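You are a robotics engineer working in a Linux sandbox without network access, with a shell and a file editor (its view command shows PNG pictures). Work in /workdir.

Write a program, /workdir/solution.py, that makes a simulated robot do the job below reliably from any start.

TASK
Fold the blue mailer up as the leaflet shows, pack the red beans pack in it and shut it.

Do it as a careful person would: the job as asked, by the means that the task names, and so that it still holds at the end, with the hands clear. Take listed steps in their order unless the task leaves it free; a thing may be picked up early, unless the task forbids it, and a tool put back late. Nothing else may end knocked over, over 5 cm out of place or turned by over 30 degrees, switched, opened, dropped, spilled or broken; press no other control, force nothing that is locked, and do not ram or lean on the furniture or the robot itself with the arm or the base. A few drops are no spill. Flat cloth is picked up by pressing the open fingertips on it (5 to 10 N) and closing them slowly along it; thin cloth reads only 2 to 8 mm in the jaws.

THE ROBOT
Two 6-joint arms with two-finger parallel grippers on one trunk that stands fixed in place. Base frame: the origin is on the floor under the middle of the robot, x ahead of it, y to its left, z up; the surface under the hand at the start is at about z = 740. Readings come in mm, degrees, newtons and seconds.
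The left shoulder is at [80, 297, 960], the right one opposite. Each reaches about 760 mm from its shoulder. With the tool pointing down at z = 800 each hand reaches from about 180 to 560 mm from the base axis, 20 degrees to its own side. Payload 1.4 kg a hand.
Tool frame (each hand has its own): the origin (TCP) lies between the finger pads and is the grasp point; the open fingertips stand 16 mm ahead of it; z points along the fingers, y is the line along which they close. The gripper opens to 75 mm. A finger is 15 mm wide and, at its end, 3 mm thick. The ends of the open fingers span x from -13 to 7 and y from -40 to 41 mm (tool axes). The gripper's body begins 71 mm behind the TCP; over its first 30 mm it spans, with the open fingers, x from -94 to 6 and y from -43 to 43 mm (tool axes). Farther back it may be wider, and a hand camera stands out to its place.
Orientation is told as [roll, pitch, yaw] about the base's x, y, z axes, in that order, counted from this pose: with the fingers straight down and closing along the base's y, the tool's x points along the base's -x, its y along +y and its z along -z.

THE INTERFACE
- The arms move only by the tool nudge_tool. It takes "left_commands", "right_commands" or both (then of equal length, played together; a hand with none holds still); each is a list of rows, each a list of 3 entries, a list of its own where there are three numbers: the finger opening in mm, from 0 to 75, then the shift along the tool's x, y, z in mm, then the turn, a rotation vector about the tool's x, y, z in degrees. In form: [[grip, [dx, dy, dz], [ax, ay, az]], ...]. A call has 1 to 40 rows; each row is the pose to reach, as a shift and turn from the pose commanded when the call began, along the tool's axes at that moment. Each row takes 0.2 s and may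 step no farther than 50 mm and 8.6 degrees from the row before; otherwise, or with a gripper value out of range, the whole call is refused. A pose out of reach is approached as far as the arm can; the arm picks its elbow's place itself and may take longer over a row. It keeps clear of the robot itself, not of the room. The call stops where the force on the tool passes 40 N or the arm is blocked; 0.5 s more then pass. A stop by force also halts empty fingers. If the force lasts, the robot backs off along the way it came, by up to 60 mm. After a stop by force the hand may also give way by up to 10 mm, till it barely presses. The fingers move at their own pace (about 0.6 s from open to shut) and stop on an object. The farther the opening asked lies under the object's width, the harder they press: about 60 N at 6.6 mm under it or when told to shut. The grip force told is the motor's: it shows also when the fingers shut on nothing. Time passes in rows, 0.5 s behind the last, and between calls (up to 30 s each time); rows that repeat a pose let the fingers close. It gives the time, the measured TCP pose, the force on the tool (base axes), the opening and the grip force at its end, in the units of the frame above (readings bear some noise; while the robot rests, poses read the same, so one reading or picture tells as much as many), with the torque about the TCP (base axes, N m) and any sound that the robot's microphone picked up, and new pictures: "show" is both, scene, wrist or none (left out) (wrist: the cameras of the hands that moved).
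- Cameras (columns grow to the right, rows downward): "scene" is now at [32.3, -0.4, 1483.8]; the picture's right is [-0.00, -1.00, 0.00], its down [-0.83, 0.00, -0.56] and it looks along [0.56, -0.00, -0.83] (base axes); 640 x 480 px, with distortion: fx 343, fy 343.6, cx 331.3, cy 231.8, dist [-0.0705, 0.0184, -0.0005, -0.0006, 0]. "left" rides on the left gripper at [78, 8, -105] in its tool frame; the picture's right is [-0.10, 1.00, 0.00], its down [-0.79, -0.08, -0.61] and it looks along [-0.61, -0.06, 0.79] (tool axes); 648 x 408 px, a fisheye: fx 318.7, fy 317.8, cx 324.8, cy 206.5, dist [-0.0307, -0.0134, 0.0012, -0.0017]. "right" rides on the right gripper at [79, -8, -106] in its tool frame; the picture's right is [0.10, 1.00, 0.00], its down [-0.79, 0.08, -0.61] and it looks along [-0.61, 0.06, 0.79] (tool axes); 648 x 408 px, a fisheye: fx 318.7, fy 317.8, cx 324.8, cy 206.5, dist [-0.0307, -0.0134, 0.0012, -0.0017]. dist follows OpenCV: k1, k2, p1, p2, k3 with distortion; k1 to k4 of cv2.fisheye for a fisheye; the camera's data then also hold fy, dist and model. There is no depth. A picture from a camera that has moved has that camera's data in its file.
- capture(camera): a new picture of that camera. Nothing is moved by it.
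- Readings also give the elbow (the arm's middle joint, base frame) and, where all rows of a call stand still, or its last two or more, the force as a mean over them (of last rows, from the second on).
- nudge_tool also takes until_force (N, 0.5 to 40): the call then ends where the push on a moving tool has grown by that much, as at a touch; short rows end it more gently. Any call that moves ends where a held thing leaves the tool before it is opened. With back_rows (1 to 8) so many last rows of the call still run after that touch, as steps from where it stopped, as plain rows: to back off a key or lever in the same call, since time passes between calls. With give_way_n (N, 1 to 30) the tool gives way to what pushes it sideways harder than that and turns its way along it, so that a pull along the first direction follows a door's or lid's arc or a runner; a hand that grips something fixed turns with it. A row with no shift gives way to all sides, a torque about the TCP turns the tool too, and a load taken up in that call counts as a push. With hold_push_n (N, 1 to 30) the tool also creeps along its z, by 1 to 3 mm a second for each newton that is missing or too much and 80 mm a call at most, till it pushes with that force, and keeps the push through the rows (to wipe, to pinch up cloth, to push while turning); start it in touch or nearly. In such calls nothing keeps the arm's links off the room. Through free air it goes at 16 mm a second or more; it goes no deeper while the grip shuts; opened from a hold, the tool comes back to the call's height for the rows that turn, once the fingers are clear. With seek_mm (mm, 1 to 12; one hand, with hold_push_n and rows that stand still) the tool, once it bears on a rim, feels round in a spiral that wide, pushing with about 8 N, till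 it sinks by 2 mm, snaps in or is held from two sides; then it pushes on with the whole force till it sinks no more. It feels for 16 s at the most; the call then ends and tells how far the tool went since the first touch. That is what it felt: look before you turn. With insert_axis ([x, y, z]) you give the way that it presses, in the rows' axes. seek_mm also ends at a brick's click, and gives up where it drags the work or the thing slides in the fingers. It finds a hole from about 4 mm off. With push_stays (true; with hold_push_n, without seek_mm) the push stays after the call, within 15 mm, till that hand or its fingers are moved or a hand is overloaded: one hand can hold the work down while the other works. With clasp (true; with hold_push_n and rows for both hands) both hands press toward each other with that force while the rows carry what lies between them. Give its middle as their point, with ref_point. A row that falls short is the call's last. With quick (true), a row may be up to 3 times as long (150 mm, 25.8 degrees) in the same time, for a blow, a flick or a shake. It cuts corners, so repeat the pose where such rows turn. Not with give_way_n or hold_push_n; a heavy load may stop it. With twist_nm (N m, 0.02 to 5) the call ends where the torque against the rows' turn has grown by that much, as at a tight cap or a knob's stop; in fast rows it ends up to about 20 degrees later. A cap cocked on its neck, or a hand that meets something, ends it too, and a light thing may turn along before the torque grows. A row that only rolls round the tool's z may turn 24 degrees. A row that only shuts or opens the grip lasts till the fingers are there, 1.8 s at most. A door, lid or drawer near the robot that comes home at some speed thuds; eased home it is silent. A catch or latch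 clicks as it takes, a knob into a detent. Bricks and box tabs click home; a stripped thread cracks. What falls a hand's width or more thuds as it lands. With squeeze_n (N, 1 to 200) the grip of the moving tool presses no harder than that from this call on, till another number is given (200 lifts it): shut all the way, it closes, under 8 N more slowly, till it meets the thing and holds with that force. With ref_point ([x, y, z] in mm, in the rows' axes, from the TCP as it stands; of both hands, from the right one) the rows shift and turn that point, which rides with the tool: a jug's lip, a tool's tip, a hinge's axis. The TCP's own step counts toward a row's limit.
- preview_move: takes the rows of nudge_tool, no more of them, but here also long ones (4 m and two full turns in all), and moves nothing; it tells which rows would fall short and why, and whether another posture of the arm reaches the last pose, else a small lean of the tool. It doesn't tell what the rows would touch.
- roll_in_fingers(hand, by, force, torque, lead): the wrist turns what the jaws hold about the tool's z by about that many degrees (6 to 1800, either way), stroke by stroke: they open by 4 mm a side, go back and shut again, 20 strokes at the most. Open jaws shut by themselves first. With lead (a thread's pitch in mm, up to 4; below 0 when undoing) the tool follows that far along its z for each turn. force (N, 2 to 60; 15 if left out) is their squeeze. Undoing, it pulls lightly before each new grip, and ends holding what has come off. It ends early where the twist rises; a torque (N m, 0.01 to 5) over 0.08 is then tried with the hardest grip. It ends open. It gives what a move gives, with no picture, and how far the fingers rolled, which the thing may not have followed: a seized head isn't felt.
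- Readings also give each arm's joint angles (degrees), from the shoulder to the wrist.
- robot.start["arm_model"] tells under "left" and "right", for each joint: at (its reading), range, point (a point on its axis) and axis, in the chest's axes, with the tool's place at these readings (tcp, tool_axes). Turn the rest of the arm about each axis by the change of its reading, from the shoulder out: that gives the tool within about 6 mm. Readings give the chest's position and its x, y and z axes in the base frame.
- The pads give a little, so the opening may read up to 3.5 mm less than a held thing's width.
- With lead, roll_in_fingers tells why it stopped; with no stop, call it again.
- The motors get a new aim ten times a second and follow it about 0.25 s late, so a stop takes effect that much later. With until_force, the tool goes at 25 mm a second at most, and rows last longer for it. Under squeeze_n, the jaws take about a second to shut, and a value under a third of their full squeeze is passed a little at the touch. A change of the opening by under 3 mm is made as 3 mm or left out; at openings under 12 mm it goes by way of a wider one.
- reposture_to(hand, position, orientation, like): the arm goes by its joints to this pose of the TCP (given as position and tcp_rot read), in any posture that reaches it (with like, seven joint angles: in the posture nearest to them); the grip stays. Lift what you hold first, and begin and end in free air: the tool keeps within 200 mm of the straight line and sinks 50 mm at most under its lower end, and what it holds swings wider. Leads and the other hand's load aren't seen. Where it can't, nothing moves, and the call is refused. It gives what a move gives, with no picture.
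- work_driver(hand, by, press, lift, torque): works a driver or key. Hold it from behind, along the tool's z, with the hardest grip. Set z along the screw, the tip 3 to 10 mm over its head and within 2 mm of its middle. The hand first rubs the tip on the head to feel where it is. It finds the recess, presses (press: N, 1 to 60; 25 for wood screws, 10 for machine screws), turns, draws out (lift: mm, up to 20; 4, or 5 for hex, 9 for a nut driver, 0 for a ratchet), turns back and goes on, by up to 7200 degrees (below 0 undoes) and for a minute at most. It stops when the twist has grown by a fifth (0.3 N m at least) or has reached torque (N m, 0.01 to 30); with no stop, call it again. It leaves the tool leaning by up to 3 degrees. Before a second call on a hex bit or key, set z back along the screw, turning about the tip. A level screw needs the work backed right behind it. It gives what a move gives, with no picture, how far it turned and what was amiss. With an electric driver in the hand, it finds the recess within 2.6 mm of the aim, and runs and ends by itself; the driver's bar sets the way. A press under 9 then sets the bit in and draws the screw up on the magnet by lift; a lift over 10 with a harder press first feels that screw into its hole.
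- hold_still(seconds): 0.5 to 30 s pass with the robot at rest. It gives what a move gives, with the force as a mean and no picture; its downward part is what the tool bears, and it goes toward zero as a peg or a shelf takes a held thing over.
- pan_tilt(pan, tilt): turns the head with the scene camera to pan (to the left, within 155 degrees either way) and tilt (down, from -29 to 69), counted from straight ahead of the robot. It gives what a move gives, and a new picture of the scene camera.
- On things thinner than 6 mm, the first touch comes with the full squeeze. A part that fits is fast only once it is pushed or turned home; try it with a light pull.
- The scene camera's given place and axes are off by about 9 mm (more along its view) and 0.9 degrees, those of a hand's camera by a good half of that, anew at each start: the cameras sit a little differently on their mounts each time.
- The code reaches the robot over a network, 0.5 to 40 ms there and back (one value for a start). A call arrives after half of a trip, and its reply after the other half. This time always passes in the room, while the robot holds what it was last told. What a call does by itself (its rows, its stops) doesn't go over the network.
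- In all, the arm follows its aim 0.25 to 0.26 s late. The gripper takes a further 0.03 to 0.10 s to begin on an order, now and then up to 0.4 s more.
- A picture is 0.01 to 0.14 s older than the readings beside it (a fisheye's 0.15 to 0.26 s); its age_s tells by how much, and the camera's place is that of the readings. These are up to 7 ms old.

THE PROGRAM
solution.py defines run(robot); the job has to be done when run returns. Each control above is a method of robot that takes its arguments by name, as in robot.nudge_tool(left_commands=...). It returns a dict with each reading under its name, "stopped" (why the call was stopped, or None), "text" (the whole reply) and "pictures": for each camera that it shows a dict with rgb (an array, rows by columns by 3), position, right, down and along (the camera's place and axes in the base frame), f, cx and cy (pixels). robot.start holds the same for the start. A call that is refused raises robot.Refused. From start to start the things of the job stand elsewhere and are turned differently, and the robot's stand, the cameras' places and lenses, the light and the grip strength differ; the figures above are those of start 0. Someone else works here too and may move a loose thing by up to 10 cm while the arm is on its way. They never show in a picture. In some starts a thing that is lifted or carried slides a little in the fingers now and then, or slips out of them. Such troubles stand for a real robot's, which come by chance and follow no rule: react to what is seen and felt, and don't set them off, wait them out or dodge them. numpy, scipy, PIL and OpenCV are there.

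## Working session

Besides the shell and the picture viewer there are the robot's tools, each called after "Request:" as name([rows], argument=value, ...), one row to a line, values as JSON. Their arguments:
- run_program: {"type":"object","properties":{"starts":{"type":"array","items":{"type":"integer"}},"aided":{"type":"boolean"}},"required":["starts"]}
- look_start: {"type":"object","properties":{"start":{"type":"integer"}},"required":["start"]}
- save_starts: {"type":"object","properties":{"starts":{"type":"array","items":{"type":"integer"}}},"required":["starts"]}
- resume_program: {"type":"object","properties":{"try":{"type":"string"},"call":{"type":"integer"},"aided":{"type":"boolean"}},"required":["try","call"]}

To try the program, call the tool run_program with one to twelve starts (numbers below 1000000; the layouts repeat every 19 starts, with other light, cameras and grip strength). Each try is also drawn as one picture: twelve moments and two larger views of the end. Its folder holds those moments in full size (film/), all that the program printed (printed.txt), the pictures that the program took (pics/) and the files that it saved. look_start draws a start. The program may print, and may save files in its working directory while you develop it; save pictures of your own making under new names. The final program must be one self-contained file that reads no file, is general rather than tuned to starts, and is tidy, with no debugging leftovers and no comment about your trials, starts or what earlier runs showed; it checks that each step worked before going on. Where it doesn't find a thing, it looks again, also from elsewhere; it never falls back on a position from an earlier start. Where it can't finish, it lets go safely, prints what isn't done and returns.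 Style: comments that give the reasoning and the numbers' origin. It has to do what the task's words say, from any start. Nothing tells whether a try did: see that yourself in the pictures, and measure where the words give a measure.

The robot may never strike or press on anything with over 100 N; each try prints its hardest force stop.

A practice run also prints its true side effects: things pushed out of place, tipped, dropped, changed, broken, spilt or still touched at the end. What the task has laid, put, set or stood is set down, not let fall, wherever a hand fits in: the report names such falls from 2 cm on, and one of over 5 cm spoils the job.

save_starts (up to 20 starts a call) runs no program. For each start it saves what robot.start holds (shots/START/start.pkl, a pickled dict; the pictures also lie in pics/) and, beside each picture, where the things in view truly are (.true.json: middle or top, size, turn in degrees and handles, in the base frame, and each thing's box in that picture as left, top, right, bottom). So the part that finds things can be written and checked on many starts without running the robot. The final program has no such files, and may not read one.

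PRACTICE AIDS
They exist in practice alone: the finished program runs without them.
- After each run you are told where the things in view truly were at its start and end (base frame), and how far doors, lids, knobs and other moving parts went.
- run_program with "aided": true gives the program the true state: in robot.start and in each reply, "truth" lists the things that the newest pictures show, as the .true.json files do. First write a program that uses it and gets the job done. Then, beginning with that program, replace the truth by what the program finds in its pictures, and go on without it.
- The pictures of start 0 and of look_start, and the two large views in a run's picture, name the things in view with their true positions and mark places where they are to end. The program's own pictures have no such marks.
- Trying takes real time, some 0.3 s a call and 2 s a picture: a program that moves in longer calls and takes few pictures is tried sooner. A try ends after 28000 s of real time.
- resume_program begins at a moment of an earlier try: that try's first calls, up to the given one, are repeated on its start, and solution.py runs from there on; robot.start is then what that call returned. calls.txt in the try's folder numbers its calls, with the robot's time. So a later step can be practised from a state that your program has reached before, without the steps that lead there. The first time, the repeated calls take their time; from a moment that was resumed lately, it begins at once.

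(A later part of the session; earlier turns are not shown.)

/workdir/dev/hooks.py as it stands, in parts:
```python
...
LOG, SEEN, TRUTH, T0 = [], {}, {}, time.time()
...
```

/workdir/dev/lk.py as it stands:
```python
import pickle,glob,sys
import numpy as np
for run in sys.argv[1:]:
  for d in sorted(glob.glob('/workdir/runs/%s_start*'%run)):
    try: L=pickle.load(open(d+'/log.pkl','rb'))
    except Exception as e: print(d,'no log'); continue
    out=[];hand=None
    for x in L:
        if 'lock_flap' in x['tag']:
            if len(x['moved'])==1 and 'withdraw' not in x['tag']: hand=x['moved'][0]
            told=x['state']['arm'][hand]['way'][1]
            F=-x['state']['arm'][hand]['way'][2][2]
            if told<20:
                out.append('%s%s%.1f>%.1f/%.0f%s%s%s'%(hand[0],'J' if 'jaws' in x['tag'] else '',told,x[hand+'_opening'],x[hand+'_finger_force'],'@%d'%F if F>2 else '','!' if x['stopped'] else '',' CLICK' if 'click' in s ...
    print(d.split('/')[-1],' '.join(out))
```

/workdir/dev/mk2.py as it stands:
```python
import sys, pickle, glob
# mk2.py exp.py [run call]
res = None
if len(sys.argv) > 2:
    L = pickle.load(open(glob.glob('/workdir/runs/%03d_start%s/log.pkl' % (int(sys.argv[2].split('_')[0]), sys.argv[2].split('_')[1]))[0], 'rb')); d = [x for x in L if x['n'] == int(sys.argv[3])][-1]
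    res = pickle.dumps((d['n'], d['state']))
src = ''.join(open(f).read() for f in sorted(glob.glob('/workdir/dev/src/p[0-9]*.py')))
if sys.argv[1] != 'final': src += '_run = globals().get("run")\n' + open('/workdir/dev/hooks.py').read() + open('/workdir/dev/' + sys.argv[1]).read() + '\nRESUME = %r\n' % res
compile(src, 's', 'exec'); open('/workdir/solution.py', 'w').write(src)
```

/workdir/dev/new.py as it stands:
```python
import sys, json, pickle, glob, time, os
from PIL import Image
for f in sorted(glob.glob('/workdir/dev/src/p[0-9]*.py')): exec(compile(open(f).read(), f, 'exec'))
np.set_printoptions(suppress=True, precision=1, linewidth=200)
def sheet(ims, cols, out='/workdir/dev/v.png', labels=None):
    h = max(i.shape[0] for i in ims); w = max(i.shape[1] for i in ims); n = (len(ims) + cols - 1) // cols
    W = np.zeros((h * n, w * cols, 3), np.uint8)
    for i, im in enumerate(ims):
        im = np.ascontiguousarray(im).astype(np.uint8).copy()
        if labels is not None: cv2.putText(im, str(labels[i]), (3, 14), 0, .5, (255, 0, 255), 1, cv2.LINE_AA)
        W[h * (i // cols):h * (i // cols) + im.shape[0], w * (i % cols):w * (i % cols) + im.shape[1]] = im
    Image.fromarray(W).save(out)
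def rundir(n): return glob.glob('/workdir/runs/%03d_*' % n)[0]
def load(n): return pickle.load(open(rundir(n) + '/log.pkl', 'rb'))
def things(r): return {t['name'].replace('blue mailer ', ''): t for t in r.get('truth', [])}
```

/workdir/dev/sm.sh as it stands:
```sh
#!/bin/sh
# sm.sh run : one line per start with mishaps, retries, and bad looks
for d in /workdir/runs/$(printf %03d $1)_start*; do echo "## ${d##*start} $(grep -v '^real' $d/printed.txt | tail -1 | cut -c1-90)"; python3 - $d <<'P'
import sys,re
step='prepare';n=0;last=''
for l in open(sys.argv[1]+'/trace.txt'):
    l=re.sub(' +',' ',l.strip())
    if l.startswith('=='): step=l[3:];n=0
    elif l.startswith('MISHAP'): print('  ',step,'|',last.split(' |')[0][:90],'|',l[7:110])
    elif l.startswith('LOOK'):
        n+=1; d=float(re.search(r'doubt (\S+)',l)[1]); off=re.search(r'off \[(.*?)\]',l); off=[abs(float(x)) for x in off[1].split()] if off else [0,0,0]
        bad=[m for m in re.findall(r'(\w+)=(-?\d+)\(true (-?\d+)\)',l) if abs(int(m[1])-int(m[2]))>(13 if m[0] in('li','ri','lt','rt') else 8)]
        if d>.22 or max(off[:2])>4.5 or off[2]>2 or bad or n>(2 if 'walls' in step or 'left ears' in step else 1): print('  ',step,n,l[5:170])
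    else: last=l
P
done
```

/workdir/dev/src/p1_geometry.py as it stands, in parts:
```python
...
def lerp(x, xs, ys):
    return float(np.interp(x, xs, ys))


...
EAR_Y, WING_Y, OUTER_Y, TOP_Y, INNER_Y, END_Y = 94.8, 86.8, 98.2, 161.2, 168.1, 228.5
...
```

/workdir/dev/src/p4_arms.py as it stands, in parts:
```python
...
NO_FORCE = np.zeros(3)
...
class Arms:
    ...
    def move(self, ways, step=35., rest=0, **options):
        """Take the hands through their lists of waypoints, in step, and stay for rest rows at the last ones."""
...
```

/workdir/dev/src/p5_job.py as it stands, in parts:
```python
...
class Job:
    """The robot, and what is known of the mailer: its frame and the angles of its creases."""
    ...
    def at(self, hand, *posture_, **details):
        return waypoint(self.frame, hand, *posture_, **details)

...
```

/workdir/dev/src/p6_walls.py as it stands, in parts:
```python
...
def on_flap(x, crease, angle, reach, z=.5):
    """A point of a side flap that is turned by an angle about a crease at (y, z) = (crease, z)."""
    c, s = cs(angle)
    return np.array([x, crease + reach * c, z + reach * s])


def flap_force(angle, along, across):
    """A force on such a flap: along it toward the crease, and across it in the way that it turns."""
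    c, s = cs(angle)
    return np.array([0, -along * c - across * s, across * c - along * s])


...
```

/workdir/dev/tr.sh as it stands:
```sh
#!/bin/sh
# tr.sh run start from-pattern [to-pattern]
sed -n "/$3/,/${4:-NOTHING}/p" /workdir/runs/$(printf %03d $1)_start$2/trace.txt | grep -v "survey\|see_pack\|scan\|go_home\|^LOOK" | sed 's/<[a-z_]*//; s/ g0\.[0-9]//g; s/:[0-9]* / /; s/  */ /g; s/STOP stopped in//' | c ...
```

View /workdir/runs/082_start203/film.png

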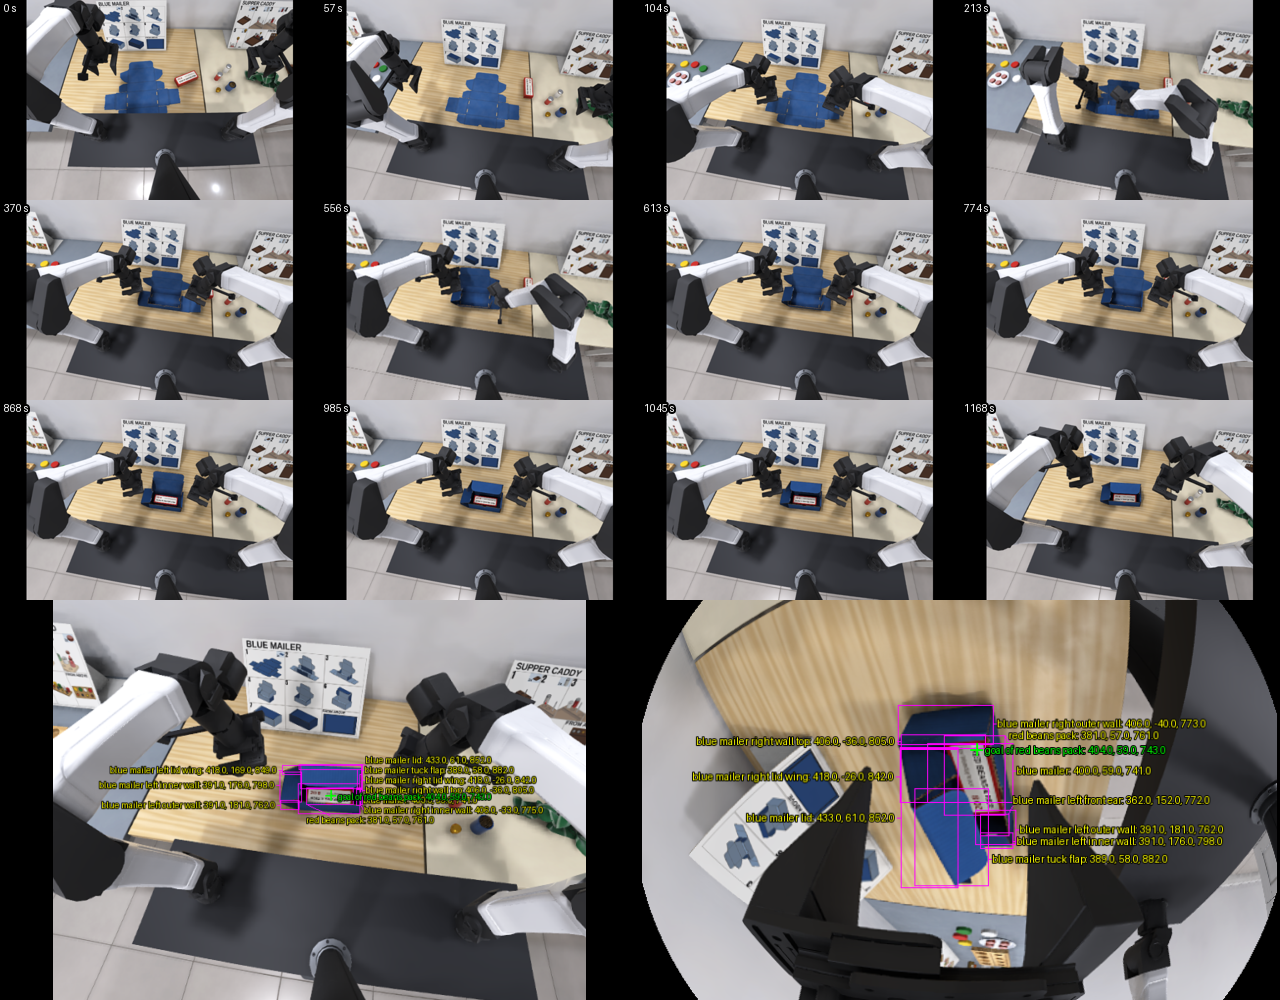

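```bash
cd /workdir/runs; ls 082_start203; for s in 203 208 210; do echo == $s; grep -n -i "stop\|click" 082_start$s/calls.txt | grep -v "left the tool" | cut -c1-220 | head -12; done; sed -n 1,3p 082_start203/calls.txt | cut -c1-300
```

```text
calls.txt
film
film.png
pics
printed.txt
solution.py
== 203
== 208
== 210
1 1.8 s nudge_tool
2 2.9 s pan_tilt
3 6.5 s nudge_tool
```

```bash
cd /workdir/dev; python3 mk2.py x0.py
```

```text
(no output)
```

Request:
run_program(starts=[203,208,210], aided=true)

```text
start 203: the program ran to its end; ended at 872 s after 334 calls; force stops 1, the hardest at 40 N; side effects: none; picture: runs/083_start203/film.png
truly, at the start (base frame, mm): blue mailer middle [281.0, 134.0, 741.0], turned -85.0 degrees; red beans pack middle [412.0, -143.0, 758.0], turned 114.0 degrees; blue mailer inside top [285.0, 135.0, 743.0], turned -85.0 degrees; toothpick cup middle [352.0, -421.0, 774.0], turned -90.0 degrees; carrying knob middle [332.0, -341.0, 755.0], turned -90.0 degrees; blue mailer left outer wall middle [269.0, 264.0, 741.0], turned to -0.0 degrees (shut 90.0, open 0.0); blue mailer left back ear middle [354.0, 260.0, 741.0], turned to 0.0 degrees (shut 90.0, open 0.0); blue mailer left wall top middle [266.0, 298.0, 741.0], turned to 0.0 degrees (shut 90.0, open 0.0); cayenne shaker middle [422.0, -351.0, 774.0], turned -90.0 degrees; blue mailer left inner wall middle [263.0, 333.0, 741.0], turned to 0.0 degrees (shut 90.0, open 0.0); blue mailer left front ear middle [186.0, 245.0, 741.0], turned to -0.0 degrees (shut 90.0, open 0.0); blue mailer back wall middle [366.0, 142.0, 741.0], turned to -0.0 degrees (shut 90.0, open 0.0); salt shaker middle [482.0, -421.0, 774.0], turned -90.0 degrees; blue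 mailer left lid wing middle [440.0, 259.0, 741.0], turned to 0.0 degrees (shut 90.0, open 0.0); blue mailer front wall middle [196.0, 127.0, 741.0], turned to -0.0 degrees (shut 90.0, open 0.0); blue mailer lid middle [450.0, 150.0, 741.0], turned to -0.0 degrees (shut 90.0, open 0.0)
truly, at the end (base frame, mm): blue mailer left wall top middle [375.0, 147.0, 805.0], turned to 77.5 degrees (shut 90.0, open 0.0); blue mailer right wall top middle [378.0, -44.0, 805.0], turned to 79.0 degrees (shut 90.0, open 0.0); blue mailer right outer wall middle [378.0, -47.0, 773.0], turned to 89.7 degrees (shut 90.0, open 0.0); blue mailer left outer wall middle [375.0, 150.0, 773.0], turned to 89.7 degrees (shut 90.0, open 0.0); blue mailer left inner wall middle [375.0, 143.0, 775.0], turned to 101.7 degrees (shut 90.0, open 0.0); blue mailer right inner wall middle [378.0, -40.0, 775.0], turned to 100.3 degrees (shut 90.0, open 0.0); blue mailer right lid wing middle [379.0, -34.0, 779.0], turned to 92.6 degrees (shut 90.0, open 0.0); blue mailer lid middle [377.0, 52.0, 802.0], turned to 91.5 degrees (shut 90.0, open 0.0); blue mailer front wall middle [322.0, 51.0, 773.0], turned to 89.3 degrees (shut 90.0, open 0.0); blue mailer tuck flap middle [325.0, 51.0, 772.0], turned to 88.1 degrees (shut 90.0, open 0.0); blue mailer back wall middle [430.0, 52.0, 773.0], turned to 91.0 degrees (shut 90.0, open 0.0); carrying knob middle [332.0, -341.0, 755.0], turned -90.0 degrees; cayenne shaker middle [422.0, -351.0, 774.0], turned -90.0 degrees; toothpick cup middle [352.0, -421.0, 774.0], turned -90.0 degrees; salt shaker middle [482.0, -421.0, 774.0], turned -90.0 degrees; leaflet middle [748.0, 193.0, 873.0], turned -90.0 degrees
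truly, parts that move: blue mailer left outer wall turns from 90 (shut) to 0 (open) degrees: -0 at the start, -0.1 to 90.4 on the way, 89.7 at the end; blue mailer left back ear turns from 90 (shut) to 0 (open) degrees: 0 at the start, -21.8 to 158.9 on the way, 89.5 at the end; blue mailer left wall top turns from 90 (shut) to 0 (open) degrees: 0 at the start, 0 to 80.6 on the way, 77.5 at the end; blue mailer left inner wall turns from 90 (shut) to 0 (open) degrees: 0 at the start, 0 to 154.2 on the way, 101.7 at the end; blue mailer left front ear turns from 90 (shut) to 0 (open) degrees: -0 at the start, -12.9 to 151.1 on the way, 89.5 at the end; blue mailer back wall turns from 90 (shut) to 0 (open) degrees: -0 at the start, -0 to 145.7 on the way, 91 at the end; blue mailer left lid wing turns from 90 (shut) to 0 (open) degrees: 0 at the start, 0 to 160.8 on the way, 94 at the end; blue mailer front wall turns from 90 (shut) to 0 (open) degrees: -0 at the start, -0 to 142.6 on the way, 89.3 at the end
Mishap: stopped in row 16 (right hand): the force on the tool passed its limit at 40 N (the readings are from after the stop); the commanded pose is now the measured one
The mailer is folded, packed and shut.
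real 1548

start 208: the program ran to its end; ended at 739 s after 254 calls; force stops 0; side effects: none; picture: runs/083_start208/film.png
truly, at the start (base frame, mm): blue mailer middle [321.0, 96.0, 741.0], turned -74.0 degrees; red beans pack middle [412.0, -306.0, 758.0], turned -111.0 degrees; blue mailer inside top [325.0, 97.0, 743.0], turned -74.0 degrees; blue mailer right inner wall middle [375.0, -96.0, 741.0], turned to 0.0 degrees (shut 90.0, open 0.0); blue mailer right wall top middle [366.0, -63.0, 741.0], turned to 0.0 degrees (shut 90.0, open 0.0); blue mailer right front ear middle [272.0, -41.0, 741.0], turned to -0.0 degrees (shut 90.0, open 0.0); blue mailer right outer wall middle [356.0, -29.0, 741.0], turned to -0.0 degrees (shut 90.0, open 0.0); blue mailer right back ear middle [434.0, 4.0, 741.0], turned to 0.0 degrees (shut 90.0, open 0.0); blue mailer front wall middle [239.0, 73.0, 741.0], turned to 0.0 degrees (shut 90.0, open 0.0); blue mailer left outer wall middle [287.0, 221.0, 741.0], turned to -0.0 degrees (shut 90.0, open 0.0); blue mailer left front ear middle [209.0, 188.0, 741.0], turned to -0.0 degrees (shut 90.0, open 0.0); blue mailer back wall middle [404.0, 119.0, 741.0], turned to -0.0 degrees (shut 90.0, open 0.0); blue mailer left wall top middle [277.0, 255.0, 741.0], turned to 0.0 degrees (shut 90.0, open 0.0); blue mailer left back ear middle [371.0, 233.0, 741.0], turned to 0.0 degrees (shut 90.0, open 0.0); blue mailer left inner wall middle [268.0, 288.0, 741.0], turned to 0.0 degrees (shut 90.0, open 0.0); blue mailer right lid wing middle [514.0, 35.0, 741.0], turned to 0.0 degrees (shut 90.0, open 0.0)
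truly, at the end (base frame, mm): blue mailer left wall top middle [375.0, 146.0, 805.0], turned to 78.9 degrees (shut 90.0, open 0.0); blue mailer right wall top middle [370.0, -44.0, 805.0], turned to 78.8 degrees (shut 90.0, open 0.0); blue mailer left outer wall middle [375.0, 149.0, 773.0], turned to 89.7 degrees (shut 90.0, open 0.0); blue mailer right outer wall middle [370.0, -48.0, 773.0], turned to 89.7 degrees (shut 90.0, open 0.0); blue mailer left inner wall middle [375.0, 142.0, 775.0], turned to 100.4 degrees (shut 90.0, open 0.0); blue mailer right inner wall middle [370.0, -41.0, 775.0], turned to 100.4 degrees (shut 90.0, open 0.0); blue mailer right lid wing middle [371.0, -35.0, 779.0], turned to 93.2 degrees (shut 90.0, open 0.0); blue mailer lid middle [373.0, 51.0, 802.0], turned to 91.5 degrees (shut 90.0, open 0.0); blue mailer front wall middle [318.0, 52.0, 773.0], turned to 89.3 degrees (shut 90.0, open 0.0); blue mailer tuck flap middle [321.0, 52.0, 772.0], turned to 88.1 degrees (shut 90.0, open 0.0); blue mailer back wall middle [426.0, 49.0, 773.0], turned to 91.0 degrees (shut 90.0, open 0.0); carrying knob middle [332.0, -491.0, 755.0], turned -90.0 degrees; cayenne shaker middle [422.0, -501.0, 774.0], turned -90.0 degrees; leaflet middle [745.0, -26.0, 873.0], turned -88.0 degrees
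truly, parts that move: blue mailer right inner wall turns from 90 (shut) to 0 (open) degrees: 0 at the start, 0 to 154.2 on the way, 100.4 at the end; blue mailer right wall top turns from 90 (shut) to 0 (open) degrees: 0 at the start, 0 to 80.7 on the way, 78.8 at the end; blue mailer right front ear turns from 90 (shut) to 0 (open) degrees: -0 at the start, -15 to 148.3 on the way, 89.5 at the end; blue mailer right outer wall turns from 90 (shut) to 0 (open) degrees: -0 at the start, -0 to 90.4 on the way, 89.7 at the end; blue mailer right back ear turns from 90 (shut) to 0 (open) degrees: 0 at the start, -27.7 to 159.9 on the way, 89.5 at the end; blue mailer front wall turns from 90 (shut) to 0 (open) degrees: 0 at the start, 0 to 143.4 on the way, 89.3 at the end; blue mailer left outer wall turns from 90 (shut) to 0 (open) degrees: -0 at the start, -0.1 to 90.5 on the way, 89.7 at the end; blue mailer left front ear turns from 90 (shut) to 0 (open) degrees: -0 at the start, -14.6 to 150.1 on the way, 89.5 at the end
The mailer is folded, packed and shut.
real 1249

start 210: the program ran to its end; ended at 714 s after 253 calls; force stops 0; side effects: none; picture: runs/083_start210/film.png
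truly, at the start (base frame, mm): blue mailer middle [235.0, 17.0, 741.0], turned -95.0 degrees; red beans pack middle [430.0, -180.0, 758.0], turned -151.0 degrees; blue mailer inside top [239.0, 17.0, 743.0], turned -95.0 degrees; blue mailer left outer wall middle [248.0, 147.0, 741.0], turned to -0.0 degrees (shut 90.0, open 0.0); blue mailer left back ear middle [330.0, 128.0, 741.0], turned to 0.0 degrees (shut 90.0, open 0.0); blue mailer back wall middle [321.0, 9.0, 741.0], turned to -0.0 degrees (shut 90.0, open 0.0); blue mailer left wall top middle [251.0, 182.0, 741.0], turned to 0.0 degrees (shut 90.0, open 0.0); blue mailer left front ear middle [163.0, 144.0, 741.0], turned to -0.0 degrees (shut 90.0, open 0.0); blue mailer front wall middle [150.0, 25.0, 741.0], turned to -0.0 degrees (shut 90.0, open 0.0); blue mailer right back ear middle [308.0, -109.0, 741.0], turned to 0.0 degrees (shut 90.0, open 0.0); blue mailer left inner wall middle [254.0, 216.0, 741.0], turned to 0.0 degrees (shut 90.0, open 0.0); blue mailer right wall top middle [220.0, -147.0, 741.0], turned to 0.0 degrees (shut 90.0, open 0.0); blue mailer right outer wall middle [223.0, -112.0, 741.0], turned to -0.0 degrees (shut 90.0, open 0.0); blue mailer right inner wall middle [217.0, -181.0, 741.0], turned to 0.0 degrees (shut 90.0, open 0.0); blue mailer right lid wing middle [394.0, -108.0, 741.0], turned to 0.0 degrees (shut 90.0, open 0.0); blue mailer left lid wing middle [415.0, 111.0, 741.0], turned to 0.0 degrees (shut 90.0, open 0.0)
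truly, at the end (base frame, mm): blue mailer right wall top middle [375.0, -49.0, 805.0], turned to 78.9 degrees (shut 90.0, open 0.0); blue mailer left wall top middle [376.0, 141.0, 805.0], turned to 78.9 degrees (shut 90.0, open 0.0); blue mailer right outer wall middle [375.0, -52.0, 773.0], turned to 89.7 degrees (shut 90.0, open 0.0); blue mailer right inner wall middle [375.0, -45.0, 775.0], turned to 100.4 degrees (shut 90.0, open 0.0); blue mailer left outer wall middle [376.0, 145.0, 773.0], turned to 89.7 degrees (shut 90.0, open 0.0); blue mailer left lid wing middle [377.0, 132.0, 779.0], turned to 91.4 degrees (shut 90.0, open 0.0); blue mailer left inner wall middle [376.0, 137.0, 775.0], turned to 100.3 degrees (shut 90.0, open 0.0); blue mailer lid middle [376.0, 46.0, 802.0], turned to 91.4 degrees (shut 90.0, open 0.0); blue mailer front wall middle [321.0, 46.0, 773.0], turned to 89.2 degrees (shut 90.0, open 0.0); blue mailer tuck flap middle [324.0, 46.0, 772.0], turned to 88.2 degrees (shut 90.0, open 0.0); blue mailer back wall middle [429.0, 46.0, 773.0], turned to 91.2 degrees (shut 90.0, open 0.0); cayenne shaker middle [372.0, -451.0, 774.0], turned -90.0 degrees; carrying knob middle [282.0, -441.0, 755.0], turned -90.0 degrees; leaflet middle [704.0, 101.0, 873.0], turned -90.0 degrees; toothpick cup middle [302.0, -521.0, 774.0], turned -90.0 degrees; salt shaker middle [432.0, -521.0, 774.0], turned -90.0 degrees
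truly, parts that move: blue mailer left outer wall turns from 90 (shut) to 0 (open) degrees: -0 at the start, -0.1 to 90.4 on the way, 89.7 at the end; blue mailer left back ear turns from 90 (shut) to 0 (open) degrees: 0 at the start, -19.1 to 158.1 on the way, 89.5 at the end; blue mailer back wall turns from 90 (shut) to 0 (open) degrees: -0 at the start, -0 to 144.6 on the way, 91.2 at the end; blue mailer left wall top turns from 90 (shut) to 0 (open) degrees: 0 at the start, 0 to 80.4 on the way, 78.9 at the end; blue mailer left front ear turns from 90 (shut) to 0 (open) degrees: -0 at the start, -13.4 to 151.7 on the way, 90.1 at the end; blue mailer front wall turns from 90 (shut) to 0 (open) degrees: -0 at the start, -0 to 142.8 on the way, 89.2 at the end; blue mailer right back ear turns from 90 (shut) to 0 (open) degrees: 0 at the start, -19.1 to 157.8 on the way, 89.5 at the end; blue mailer left inner wall turns from 90 (shut) to 0 (open) degrees: 0 at the start, 0 to 154.2 on the way, 100.3 at the end
The mailer is folded, packed and shut.
real 1197
```

```bash
cd /workdir/dev; ./sm.sh 83; export OMP_NUM_THREADS=1; sed -i "s/' CLICK' if 'click' in str(x.get('heard')) else ''/''/" lk.py; python3 lk.py 083; for s in 203 208 210; do python3 - $s <<'E'
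import sys
L=[l.split() for l in open('/workdir/runs/082_start%s/calls.txt'%sys.argv[1])]
print(sys.argv[1],' '.join('%s@%s:%s'%(l[0],l[1],l[3][:4]) for l in L if l[3] not in('nudge_tool',)))
E
done
```

```text
## 203 The mailer is folded, packed and shut.
   lock the right side | 149 462 stand_flap:1498<close_side r(-24 154 52) e(7 -3 24) F(-0 0 -0) g49.9 | stopped in row 16 (right hand): the force on the tool passed its limit at 40 N (the readings are from a
   lock the right side 2 [420.8 103.3 -12.6] off [ 0.9 0.8 -0.2] doubt 0.05 rbe=86 ro=39 rt=0(true 30) ri=81(true 51)
   lock the right side 3 [420.9 103.6 -12.7] off [ 0.9 1.1 -0.3] doubt 0.05 rt=0(true 30) ri=81(true 51)
   lock the right side 4 [380.1 58.5 0.2] off [ 0.8 0.2 -0.5] doubt 0.04 rt=0(true 30) ri=81(true 51)
   lock the right side 5 [376.9 55.5 0.8] off [ 0.7 0.2 -0.8] doubt 0.05 rfe=82(true 90) rbe=85(true 90) ro=90 rt=79 ri=100
   shut the lid 1 [378.3 52.7 1. ] off [ 1. -1.6 -0.6] doubt 0.05 lid=87(true 92) tuck=100(true 88) rfe=82(true 90) rbe=85(true 90)
## 208 The mailer is folded, packed and shut.
   fold the right ears in 2 [378.8 56.5 0.3] off [ 1.7 -0.1 -0.4] doubt 0.04 rfe=75 rbe=94
   lock the right side 1 [375.6 54.2 -1.4] off [ 1.6 0.7 -1. ] doubt 0.04 rfe=78(true 90) ro=89 rt=79
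   bend the lid back 1 [375.6 54.1 -2.1] off [ 2.5 0.6 -0.7] doubt 0.04 lid=-12 rfe=78(true 90)
   put the pack in 1 [375.1 52.2 -1.7] off [ 2.1 -1.3 -0.3] doubt 0.05 rfe=78(true 90)
   fold the left wing 1 [370.8 51.7 -0.9] off [ 1.7 -0.8 -0.6] doubt 0.04 lid=-3 lw=102 rfe=78(true 90)
   fold the right wing 1 [370.9 51.6 -1.5] off [ 1.8 -0.9 -1.2] doubt 0.04 rfe=78(true 90) rw=95
   fold the tuck flap 1 [371.5 50.9 -1.5] off [ 2.4 -1.6 -1.2] doubt 0.05 tuck=53 rfe=78(true 90)
   shut the lid 1 [374.2 50.7 -1.7] off [ 2.2 -1.8 -1.3] doubt 0.06 lid=87(true 92) tuck=96(true 88) rfe=78(true 90)
## 210 The mailer is folded, packed and shut.
   shut the lid 1 [376.4 49.4 -0.4] off [ 1.8 0.1 -0.7] doubt 0.03 lid=83(true 91) tuck=99(true 88)
083_start203 l18.0>18.3/1! l18.0>18.3/2 l18.0>18.3/2 l18.0>18.3/2 lJ10.1>10.7/5! lJ10.1>10.4/4 l10.1>10.4/3@4 l10.1>10.1/1@8! l10.1>10.1/2@8 l10.1>9.9/1@12 l10.1>9.9/0@16 l10.1>9.9/0@20 l10.1>9.9/0@24 l10.1>9.9/1 r18.0>43.8/51 r18.0>43.8/50 r18.0>42.6/44 rJ10.1>42.6/44 r10.1>39.7/52@4 r10.1>39.4/52@8 r10.1>39.4/52@12 r10.1>39.4/52@16 r10.1>39.4/51@20 r10.1>39.4/51@24 r10.1>39.4/51@28 r10.1>39.4/51@32 r10.1>38.0/44 r18.0>38.0/44 rJ10.3>38.0/44 r10.3>38.0/43@4 r10.3>38.0/43@8 r10.3>38.0/43@12 r10.3>38.0/43@16 r10.3>38.0/43@20 r10.3>38.0/43@24 r10.3>38.0/44@28 r10.3>37.7/42@32 r10.3>37.7/42 r18.0>37.7/42 rJ9.7>37.7/42 r9.7>37.7/42@4 r9.7>37.7/42@8 r9.7>37.4/52@12 r9.7>37.1/50@16 r9.7>37.1/49@20 r9.7>37.1/49@24 r9.7>36.8/48@28 r9.7>36.8/48@32 r9.7>35.1/49 r18.0>34.8/49 rJ10.3>34.8/49 r10.3>34.8/48@4 r10.3>34.8/48@8 r10.3>34.8/48@12 r10.3>34.8/48@16 r10.3>34.8/48@20 r10.3>34.8/48@24 r10.3>34.8/48@28 r10.3>34.8/48@32 r10.3>34.5/46 r18.0>34.2/45 rJ9.4>34.2/44 r9.4>34.2/45@4 r9.4>34.2/45@8 r9.4>34.2/45@12 r9.4>34.2/45@16 r9.4>34.2/45@20 r9.4>34.2/45@24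 r9.4>34.2/45@28 r9.4>34.2/45@32 r9.4>33.9/44 r18.0>33.9/44 rJ10.1>33.9/43 r10.1>33.9/43@4 r10.1>33.9/44@8 r10.1>33.9/43@12 r10.1>33.9/43@16 r10.1>33.9/44@20 r10.1>33.9/44@24 r10.1>33.9/44@28 r10.1>33.9/44@32 r10.1>33.6/42 r18.0>18.3/0 r18.0>18.3/1 r18.0>18.3/0 rJ10.1>9.3/5 r10.1>9.0/3@4 r10.1>9.3/4@8 r10.1>9.0/4@12 r10.1>9.3/4@16 r10.1>9.3/4@20 r10.1>9.3/5@24 r10.1>9.3/4
083_start208 l18.0>18.4/7 l18.0>17.8/4! l18.0>17.8/4 l18.0>17.6/2 lJ10.1>11.9/8! lJ10.1>11.9/7! lJ10.1>11.9/8! lJ10.1>10.5/6 l10.1>10.0/3@4! l10.1>10.0/2@4 l10.1>9.7/2@8 l10.1>9.7/1@12 l10.1>9.7/1@16 l10.1>9.5/0@20 l10.1>9.7/1@24 l10.1>9.7/1 r18.0>18.9/6 r18.0>18.6/3 r18.0>18.4/2 rJ10.1>10.8/7 r10.1>11.1/8@4! r10.1>10.8/5@4 r10.1>10.5/3@8 r10.1>10.3/1@12 r10.1>10.3/1@16! r10.1>10.0/0@16 r10.1>10.0/0@20 r10.1>10.0/1
083_start210 l18.0>18.8/6 l18.0>18.2/3 l18.0>18.2/3 lJ10.1>10.4/6! lJ10.1>10.1/4! lJ10.1>10.1/4 l10.1>9.8/3@4 l10.1>9.8/3@8 l10.1>9.5/1@12 l10.1>9.5/1@16 l10.1>9.5/1@20 l10.1>9.5/1@24 l10.1>9.5/1 r18.0>17.1/7 r18.0>16.5/4 r18.0>16.5/3 rJ10.1>8.4/38! rJ10.1>10.6/7 r10.1>10.1/5@4 r10.1>10.1/3@8! r10.1>9.8/3@8 r10.1>9.5/2@12 r10.1>9.2/0@16 r10.1>9.5/2@20 r10.1>9.5/1@24 r10.1>9.5/1
203 2@2.9:pan_ 9@22.5:pan_ 11@23.6:capt 19@42.3:capt 26@56.8:pan_ 33@79.3:pan_ 68@202.0:hold 76@227.6:hold 91@273.8:hold 94@284.8:hold 100@312.6:hold 103@323.6:hold 140@425.4:repo 141@426.1:repo 230@598.2:repo 231@599.0:repo 250@651.2:repo 251@651.9:repo 302@749.0:repo 303@749.8:repo 312@776.8:capt 314@779.7:capt 324@806.2:capt 329@825.8:hold 339@858.8:hold 346@877.4:hold 350@893.5:hold 356@913.5:hold 393@966.2:repo 394@967.1:repo 406@991.8:hold 436@1040.3:hold 440@1053.7:hold 466@1097.5:hold 470@1110.8:hold 499@1158.1:hold
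208 2@3.6:pan_ 9@23.3:pan_ 11@24.7:capt 19@40.5:capt 26@54.4:pan_ 33@76.8:pan_ 71@201.9:hold 79@227.3:hold 94@273.4:hold 97@284.5:hold 103@312.2:hold 106@323.3:hold 144@426.9:repo 145@427.6:repo 174@505.4:repo 175@506.1:repo 184@532.3:capt 186@535.2:capt 192@547.8:repo 193@548.5:repo 194@548.5:capt 196@551.4:capt 199@558.0:capt 202@564.7:capt 205@571.3:capt 208@578.0:capt 217@602.5:capt 222@622.2:hold 232@654.7:hold 239@672.9:hold 243@689.5:hold 249@709.0:hold 268@745.9:hold
210 2@3.8:pan_ 9@22.7:pan_ 11@24.1:capt 19@38.9:capt 27@54.0:pan_ 35@68.1:pan_ 42@91.3:pan_ 77@214.3:hold 85@239.9:hold 100@286.4:hold 103@297.3:hold 109@325.3:hold 112@336.2:hold 147@436.4:repo 148@437.1:repo 162@489.1:repo 163@489.9:repo 186@538.5:repo 187@539.3:repo 196@565.9:capt 198@568.7:capt 208@593.5:capt 213@613.1:hold 223@644.5:hold 230@662.3:hold 234@678.4:hold 240@698.0:hold 257@733.5:hold
```

```bash
cd /workdir/dev; W=170 ./tr.sh 83 203 "== curl the right" "== raise" | cut -c1-170; W=170 ./tr.sh 83 203 "== bend the right" "== bend the lid" | head -42; grep LOOK ../runs/083_start203/trace.txt | head -12 | cut -c1-150
```

```text
== curl the right flap
35 90 curl l(-5 90 -0) e(-5 5 -5) F(-3 -0 27) r(-5 210 35) e(-1 1 -0) F(0 -1 1) g56.0 | M(328 63 741)0 t0 
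36 92 curl r(-4 198 5) e(-1 -4 -1) F(-5 10 2) g56.5 | 
37 96 curl r(-4 189 22) e(-0 -3 -1) F(-4 8 8) g56.5 | ri=28 rt=10 
38 98 curl r(-4 209 81) e(-1 -0 -1) F(1 -1 -2) g56.0 | ri=11 rt=1 
39 104 withdraw l(-22 191 155) e(1 1 0) F(2 -1 0) g75.1 r(-28 190 155) e(-1 0 -0) F(3 -2 0) g74.8 | M(328 63 742)0 t0 
== curl the left flap
40 111 curl l(-4 210 34) e(-1 1 -1) F(1 -1 2) g57.7 r(-9 92 -3) e(-9 7 -8) F(-0 -1 24) | M(328 63 741)0 t0 
41 114 curl l(-4 199 6) e(-0 -3 -1) F(2 9 5) g55.7 | 
42 117 curl l(-4 189 22) e(-0 -3 -2) F(-3 7 8) g55.7 | li=30 lt=9 
43 119 curl l(-2 209 83) e(1 1 1) F(-1 -1 -2) g54.8 | li=12 lt=1 
44 125 withdraw l(-22 191 155) e(1 0 -0) F(2 0 1) g72.8 r(-30 191 155) e(-2 2 0) F(2 -1 1) g75.1 | M(328 63 742)0 t0 
== raise the front and back walls
== bend the right flap to a hook
142 431 press_down l(-23 54 3) e(-7 4 -2) F(-3 2 23) | 
143 435 roll_flap r(-22 241 20) e(-2 0 -2) F(1 0 2) | 
144 437 roll_flap r(-19 169 44) e(1 9 2) F(-1 3 2) | ri=82 rt=11 
145 442 roll_flap r(-21 127 6) e(-1 4 -4) F(0 1 6) | ri=154 rt=26 
146 445 roll_flap r(-12 210 109) e(-2 -0 -1) F(1 -1 -2) | ri=87 rt=11 
147 451 withdraw l(-29 190 155) e(-1 0 -0) F(-1 -1 -1) g75.1 r(-22 191 155) e(-0 0 -0) F(2 -1 1) g74.8 | M(373 57 741)-2 t0 
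== set the walls upright
== lock the right side
148 458 press_down l(-28 57 -2) e(-12 7 -7) F(-2 0 26) | 
149 462 stand_flap r(-24 154 52) e(7 -3 24) F(-0 0 -0) g49.9 | rw=-3  row 16 (right hand): the force on the tool passed its limit at 40 N (the readin
MISHAP stopped in row 16 (right hand) the force on the tool passed its limit at 40 N (the readings are from after the stop); the commanded pose is now the measured one
150 463 let_go r(-44 182 147) e(-3 -0 1) F(-0 0 -2) g49.9 | rw=-1 
151 466 let_go l(-16 118 113) e(-6 3 -7) F(1 -1 -1) | 
152 470 withdraw l(-34 191 153) e(-4 2 -2) F(-2 1 -2) g75.1 r(-22 191 155) e(-2 0 -0) F(2 -0 0) g74.8 | 
153 473 resync repo | 
154 474 resync repo | 
155 478 press_down l(-28 58 -2) e(-12 8 -7) F(0 -1 25) | 
156 482 stand_flap r(-36 159 27) e(-5 2 -1) F(-1 1 2) g49.9 | 
157 487 stand_flap r(-34 112 62) e(-2 -15 7) F(2 -1 -2) g65.0 | ri=109 ro=14 rt=14 
158 488 stand_flap r(-28 129 46) e(3 -26 20) F(-4 -2 8) g50.5 | front=91 rfe=71 ro=4 
159 491 stand_flap r(-21 118 42) e(-5 50 -28) F(-2 12 -3) g71.3 | M(371 58 743)-3 t1 front=82 rfe=66 ri=87 ro=25 rt=17 
160 493 lock_flap r(12 103 48) e(-8 26 -20) F(-2 5 4) g53.1 | M(377 65 741)0 t0 li=101 rfe=79 ri=64 ro=48 rt=10 
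161 495 lock_flap r(14 107 32) e(-6 21 6) F(-6 10 12) g43.8 | back=88 front=88 rbe=85 rfe=85 ri=72 ro=52 rt=15 
162 496 lock_flap r(14 108 32) e(-6 18 10) F(-7 7 16) g43.8 | ri=74 
163 501 withdraw l(-31 188 155) e(0 -1 0) F(-0 -2 -2) g75.1 | M(377 66 744)1 t2 ro=54 
164 502 lock_flap r(21 101 34) e(1 6 13) F(-1 0 8) g42.6 | M(387 77 758)0 t8 ro=57 
165 503 jaws r(21 101 34) e(1 6 13) F(-1 1 8) g42.6 | M(387 77 758)0 t9 
166 504 lock_flap r(27 98 23) e(7 3 10) F(-3 3 12) g39.7 | M(395 53 826)4 t55 rbe=89 rfe=89 ri=80 ro=87 rt=17 
167 506 lock_flap r(26 98 22) e(6 3 9) F(-4 5 17) g39.4 | M(395 52 827)5 t55 ri=78 rt=19 
168 507 lock_flap r(26 98 21) e(6 3 8) F(-3 5 20) g39.4 | M(396 52 828)5 t56 rt=21 
169 508 lock_flap r(25 98 20) e(5 3 7) F(-5 8 25) g39.4 | M(396 51 828)4 t57 ri=75 rt=23 
170 510 lock_flap r(25 98 19) e(5 3 6) F(-4 6 26) g39.4 | M(397 50 829)4 t57 rt=25 
171 511 lock_flap r(24 100 14) e(4 5 1) F(-6 8 28) g39.4 | M(397 49 830)4 t58 ri=70 rt=28 
172 512 lock_flap r(23 101 12) e(3 6 -1) F(-4 6 30) g39.4 | M(398 48 830)3 t59 
173 514 lock_flap r(21 102 10) e(1 8 -3) F(-5 5 33) g39.4 | M(398 47 830)3 t59 ri=68 rt=31 
174 516 lock_flap r(26 97 26) e(6 2 5) F(-0 2 1) g38.0 | M(399 50 829)3 t58 ri=74 rt=19 
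175 517 lock_flap r(26 97 26) e(6 2 5) F(-0 2 1) g38.0 | M(399 50 830)3 t58 
176 518 jaws r(26 97 26) e(6 2 5) F(0 2 3) g38.0 | ro=89 
177 519 lock_flap r(25 98 24) e(5 3 11) F(-2 4 12) g38.0 | M(399 49 831)3 t59 
178 520 lock_flap r(25 98 23) e(5 3 10) F(-2 4 16) g38.0 | M(398 47 832)4 t60 ri=72 rt=22 
179 522 lock_flap r(25 98 22) e(5 4 9) F(-4 4 19) g38.0 | M(398 46 832)5 t61 ri=69 rt=25 
LOOK [328.5  64.6   0.6] off [ 0.4 -0.1 -0. ] doubt 0.03 
LOOK [328.6  65.    0.7] off [0.5 0.3 0. ] doubt 0.04 ri=9
LOOK [328.4  64.4   0.7] off [ 0.3 -0.3  0. ] doubt 0.03 li=11
LOOK [326.9  68.9   1.2] off [-0.3  0.2 -0.5] doubt 0.13 front=68 back=24 li=41
LOOK [330.9  67.6   2.3] off [ 1.7 -1.2 -0.3] doubt 0.07 front=86 back=86 lid=6 lbe=-7 rbe=-6
LOOK [376.9  53.5  -0.4] off [ 0.7 -0.7 -0.1] doubt 0.06 
LOOK [377.   52.4  -0.5] off [ 0.7 -1.8 -0.2] doubt 0.05 front=82 back=77 lfe=88 lbe=92
LOOK [376.9  54.1  -0.5] off [ 0.6 -0.2 -0.1] doubt 0.04 rfe=85 rbe=93
LOOK [377.6  52.2  -0.7] off [ 1.3 -2.1 -0.3] doubt 0.04 front=86 back=87 lt=0(true 11) li=99(true 87)
LOOK [373.3  56.9  -1. ] off [ 1.1 -1.2 -0.6] doubt 0.03 lo=90 lt=79
LOOK [374.3  59.3  -1.5] off [ 1.1  0.1 -0.1] doubt 0.04 rt=0(true 11) ri=98(true 87)
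LOOK [374.6  59.3  -1.7] off [ 1.4  0.2 -0.4] doubt 0.04 rt=0(true 11) ri=98(true 87)
```

```bash
cd /workdir/dev; cat > x5.py <<'E'
def work(robot):
    job = Job(robot); TRUTH.update(job.fold); hand='right'; length=70.5
    def nose(angle, force, out=0, z=0):
        opening = max(lerp(angle, (2, 28), (40, 66)), lerp(z, (7, 45), (40, 68)))
        return job.at(hand, on_flap(-34, OUTER_Y, angle, length + out, z + .5), -8,
                      (lerp(angle, (5, 30), (-9, -17)), lerp(angle, (5, 35), (16, 26))), opening, 1, force)
    def lift(angle): return flap_force(angle, 6, lerp(angle, (0, 18, 35), (0, 3.3, 2)))
    for w in [nose(0, NO_FORCE, 9, 7), nose(0, (0, 0, -1), 7, .9)] + [nose(0, force, 0, .9) for force in ((0, -1, -3), (0, -6, -4), (0, -6, -1))] + [nose(a, lift(a)) for a in (2, 5, 10, 15, 20, 27, 34)]:
        job.move({hand: [w]}, step=9, show='wrist')
E
python3 mk2.py x5.py 83_203 156; python3 - <<'E'
import pickle,numpy as np
np.set_printoptions(suppress=True,precision=1,linewidth=200)
for s in (203,208,210):
    L=pickle.load(open('/workdir/runs/083_start%d/log.pkl'%s,'rb')); st=L[-1]['state']; print(s,st['joints'],st['shoulders'])
E
```

```text
203 {'left': array([-0.3,  0. ,  0.2, -1.1,  0.4,  0.4]), 'right': array([ 0.3,  0. ,  0.7,  2.2,  0.2, -1.2])} {'left': array([-4.5, -0.6,  0.4]), 'right': array([14.5,  1.4, -1.4])}
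208 {'left': array([ 0.2, -0.1,  0.1, -1.3,  0.7,  1.7]), 'right': array([-0.4, -0.2,  0.8, -0.8, -2.1, -0.9])} {'left': array([-5.4,  1.8,  0.3]), 'right': array([ 2.7, -2.6, -0.6])}
210 {'left': array([ 0.1, -0.5,  1. , -2.4, -0.4, -1.3]), 'right': array([ 0.2, -0.4,  0.8,  2.1,  1. , -1.7])} {'left': array([-3.5,  3.1,  1.2]), 'right': array([10.6,  6.5, -1.8])}
```

Request:
resume_program(try="083_start203", call=156, aided=true)

```text
start 203: the program ran to its end; ended at 494 s after 12 calls; force stops 1, the hardest at 40 N; side effects: kit box is still touched; kit box right roll is still touched; kit box right inner is still touched; kit box flap is still touched; picture: runs/084_start203/film.png
truly, at the start (base frame, mm): blue mailer middle [281.0, 134.0, 741.0], turned -85.0 degrees; red beans pack middle [412.0, -143.0, 758.0], turned 114.0 degrees; blue mailer inside top [285.0, 135.0, 743.0], turned -85.0 degrees; toothpick cup middle [352.0, -421.0, 774.0], turned -90.0 degrees; carrying knob middle [332.0, -341.0, 755.0], turned -90.0 degrees; blue mailer left outer wall middle [269.0, 264.0, 741.0], turned to -0.0 degrees (shut 90.0, open 0.0); blue mailer left back ear middle [354.0, 260.0, 741.0], turned to 0.0 degrees (shut 90.0, open 0.0); blue mailer left wall top middle [266.0, 298.0, 741.0], turned to 0.0 degrees (shut 90.0, open 0.0); cayenne shaker middle [422.0, -351.0, 774.0], turned -90.0 degrees; blue mailer left inner wall middle [263.0, 333.0, 741.0], turned to 0.0 degrees (shut 90.0, open 0.0); blue mailer left front ear middle [186.0, 245.0, 741.0], turned to -0.0 degrees (shut 90.0, open 0.0); blue mailer back wall middle [366.0, 142.0, 741.0], turned to -0.0 degrees (shut 90.0, open 0.0); salt shaker middle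 [482.0, -421.0, 774.0], turned -90.0 degrees; blue mailer left lid wing middle [440.0, 259.0, 741.0], turned to 0.0 degrees (shut 90.0, open 0.0); blue mailer front wall middle [196.0, 127.0, 741.0], turned to -0.0 degrees (shut 90.0, open 0.0); blue mailer lid middle [450.0, 150.0, 741.0], turned to -0.0 degrees (shut 90.0, open 0.0)
truly, at the end (base frame, mm): blue mailer middle [373.0, 57.0, 741.0], turned -92.0 degrees; red beans pack middle [508.0, -224.0, 758.0], turned 0.0 degrees; blue mailer inside top [377.0, 57.0, 743.0], turned -92.0 degrees; blue mailer left front ear middle [345.0, 153.0, 772.0], turned to 89.5 degrees (shut 90.0, open 0.0); blue mailer left inner wall middle [376.0, 148.0, 775.0], turned to 100.1 degrees (shut 90.0, open 0.0); blue mailer right inner wall middle [369.0, -80.0, 802.0], turned to 87.1 degrees (shut 90.0, open 0.0); blue mailer left outer wall middle [376.0, 155.0, 773.0], turned to 89.6 degrees (shut 90.0, open 0.0); blue mailer right wall top middle [368.0, -98.0, 776.0], turned to 12.3 degrees (shut 90.0, open 0.0); blue mailer right front ear middle [339.0, -39.0, 772.0], turned to 84.5 degrees (shut 90.0, open 0.0); blue mailer left wall top middle [376.0, 152.0, 805.0], turned to 79.1 degrees (shut 90.0, open 0.0); blue mailer left back ear middle [408.0, 151.0, 773.0], turned to 89.5 degrees (shut 90.0, open 0.0); blue mailer right outer wall middle [369.0, -69.0, 758.0], turned to 31.0 degrees (shut 90.0, open 0.0); blue mailer front wall middle [318.0, 59.0, 773.0], turned to 87.9 degrees (shut 90.0, open 0.0); blue mailer right back ear middle [401.0, -39.0, 773.0], turned to 89.9 degrees (shut 90.0, open 0.0); blue mailer back wall middle [428.0, 55.0, 773.0], turned to 87.7 degrees (shut 90.0, open 0.0);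 blue mailer right lid wing middle [426.0, -55.0, 857.0], turned to -1.3 degrees (shut 90.0, open 0.0)
truly, parts that move: blue mailer left outer wall turns from 90 (shut) to 0 (open) degrees: -0 at the start, -0.1 to 90.4 on the way, 89.6 at the end; blue mailer left back ear turns from 90 (shut) to 0 (open) degrees: 0 at the start, -21.8 to 158.9 on the way, 89.5 at the end; blue mailer left wall top turns from 90 (shut) to 0 (open) degrees: 0 at the start, 0 to 80.6 on the way, 79.1 at the end; blue mailer left inner wall turns from 90 (shut) to 0 (open) degrees: 0 at the start, 0 to 154.2 on the way, 100.1 at the end; blue mailer left front ear turns from 90 (shut) to 0 (open) degrees: -0 at the start, -12.9 to 151.1 on the way, 89.5 at the end; blue mailer back wall turns from 90 (shut) to 0 (open) degrees: -0 at the start, -0 to 145.7 on the way, 87.7 at the end; blue mailer left lid wing turns from 90 (shut) to 0 (open) degrees: 0 at the start, 0 to 0.1 on the way, 0.1 at the end; blue mailer front wall turns from 90 (shut) to 0 (open) degrees: -0 at the start, -0 to 142.6 on the way, 87.9 at the end
real 791
```

```bash
cd /workdir/dev; cut -c1-150 ../runs/084_start203/trace.txt; cat pics.py; python3 pics.py 84 203 158:r 160:r 163:r 166:r; grep -A3 "^== lock" ../runs/08[013]_start*/trace.txt | grep "stand_flap" | awk '{print $1,$4,$5,$6,$7,$8,$9,$10,$11,$12}' | sed 's/..\/runs\///; s/.trace.txt//' | grep " 1[45][0-9] " | awk 'NR%1==0' | cut -c1-70 | paste - - - | head -20
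```

```text
157 483   r(-35 159 13) e(-3 1 -0) F(0 -1 2) g40.0 | M(373 57 741)-2 t0 P(508 -224 758)0 t0 back=88 front=88 lbe=90 lfe=90 li=100 lo=90 lt=79 rbe=90 r
158 484   r(-36 159 5) e(-4 2 -2) F(2 0 3) g40.0 |  
159 485   r(-36 158 5) e(-5 8 -2) F(-0 4 4) g40.3 |  
160 486   r(-35 147 6) e(-3 -3 -1) F(1 4 6) g40.3 |  
161 487   r(-34 147 6) e(-3 -3 -1) F(-1 6 2) g40.6 |  
162 487   r(-34 147 8) e(-2 -3 -1) F(-2 5 -2) g40.6 |  
163 489   r(-34 145 13) e(-3 -3 0) F(-1 5 -3) g44.1 | ro=5  
164 490   r(-34 142 22) e(-3 -3 1) F(3 4 -1) g48.4 | ro=10  
165 491   r(-34 138 30) e(-2 -4 2) F(3 4 -1) g53.9 | ro=15  
166 492   r(-34 134 39) e(-3 -3 3) F(2 5 1) g58.6 | ro=20  
167 493   r(-34 128 49) e(-3 -3 2) F(4 5 -0) g65.2 | ro=26  
168 494   r(-34 126 54) e(-3 -1 -1) F(3 3 -0) g65.2 | ro=31  
# pics.py run start n:cam[:crop] ...
exec(open('/workdir/dev/new.py').read())
L={d['n']:d for d in pickle.load(open('/workdir/runs/%03d_start%s/log.pkl'%(int(sys.argv[1]),sys.argv[2]),'rb'))}
ims=[];lab=[]
for a in sys.argv[3:]:
    n,c=a.split(':')[:2]; c={'l':'left','r':'right','s':'scene'}[c]; im=cv2.imdecode(L[int(n)]['pictures'][c]['rgb'],1)
    if c=='scene': im=cv2.resize(im[110:314,190:514],None,fx=2,fy=2,interpolation=cv2.INTER_CUBIC)
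    ims.append(im); lab.append(a)
sheet(ims,min(len(ims),2 if len(ims)==4 else 3),labels=lab)
080_start11-118 l(-33 156 26) e(-2 -1 -1) F(-0 -0 1)	080_start11-159 r(-32 157 28) e(-1 0 0) F(0 -0 2)	080_start3-126 l(-33 157 26) e(-1 -0 -1) F(0 1 1)
080_start3-162 r(-33 158 27) e(-2 0 -1) F(-1 -0 1)	080_start7-122 l(-34 156 28) e(-3 -1 0) F(-0 0 2)	080_start7-154 r(-34 159 26) e(-3 2 -1) F(0 1 2)
080_start8-136 l(-34 157 26) e(-3 -0 -2) F(0 -0 1)	081_start19-122 l(-31 157 27) e(-0 -0 -1) F(0 0 1)	081_start19-202 r(-32 157 27) e(-1 -0 -1) F(-1 0 2)
081_start20-126 l(-33 156 27) e(-2 -2 -1) F(-0 1 1)	081_start20-159 r(-33 158 27) e(-2 1 -1) F(0 1 2)	081_start23-130 l(-33 156 27) e(-2 -1 -0) F(-1 0 1)
081_start23-169 r(-32 157 27) e(-0 -0 -1) F(-0 1 1)	081_start24-122 l(-32 157 28) e(-1 -0 0) F(-0 -0 1)	081_start24-164 r(-34 157 26) e(-2 -0 -1) F(1 0 1)
081_start25-124 l(-33 156 26) e(-2 -1 -2) F(-0 1 2)	081_start25-156 r(-34 159 24) e(-3 1 -3) F(-1 1 1)	081_start27-151 l(-33 157 27) e(-1 -0 -0) F(-1 1 2)
081_start27-182 r(-33 157 27) e(-2 0 -0) F(-0 1 1)	081_start29-119 l(-34 157 30) e(-3 -0 2) F(-0 -0 2)	081_start29-152 r(-32 157 27) e(-1 0 -0) F(0 1 2)
081_start32-118 l(-33 157 27) e(-1 -0 -1) F(0 1 1)	081_start32-151 r(-33 157 27) e(-2 -1 -0) F(1 1 2)	081_start34-131 l(-33 156 27) e(-2 -1 -0) F(-0 0 2)
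081_start36-123 l(-35 156 28) e(-4 -1 0) F(-1 1 3)	081_start36-155 r(-33 157 27) e(-2 -1 -0) F(2 -1 1)	081_start37-121 l(-32 156 29) e(-1 -1 1) F(0 1 1)
081_start37-152 r(-33 158 25) e(-2 1 -3) F(-1 1 1)	083_start203-117 l(-33 158 26) e(-2 1 -1) F(-1 -0 2)	083_start203-149 r(-24 154 52) e(7 -3 24) F(-0 0 -0)
083_start208-125 l(-33 156 27) e(-2 -1 -1) F(1 -0 1)	083_start208-159 r(-34 158 26) e(-3 1 -1) F(1 0 1)	083_start210-126 l(-34 157 28) e(-3 -0 0) F(0 -0 2)
083_start210-157 r(-35 156 25) e(-4 -1 -2) F(-0 0 1)		
```

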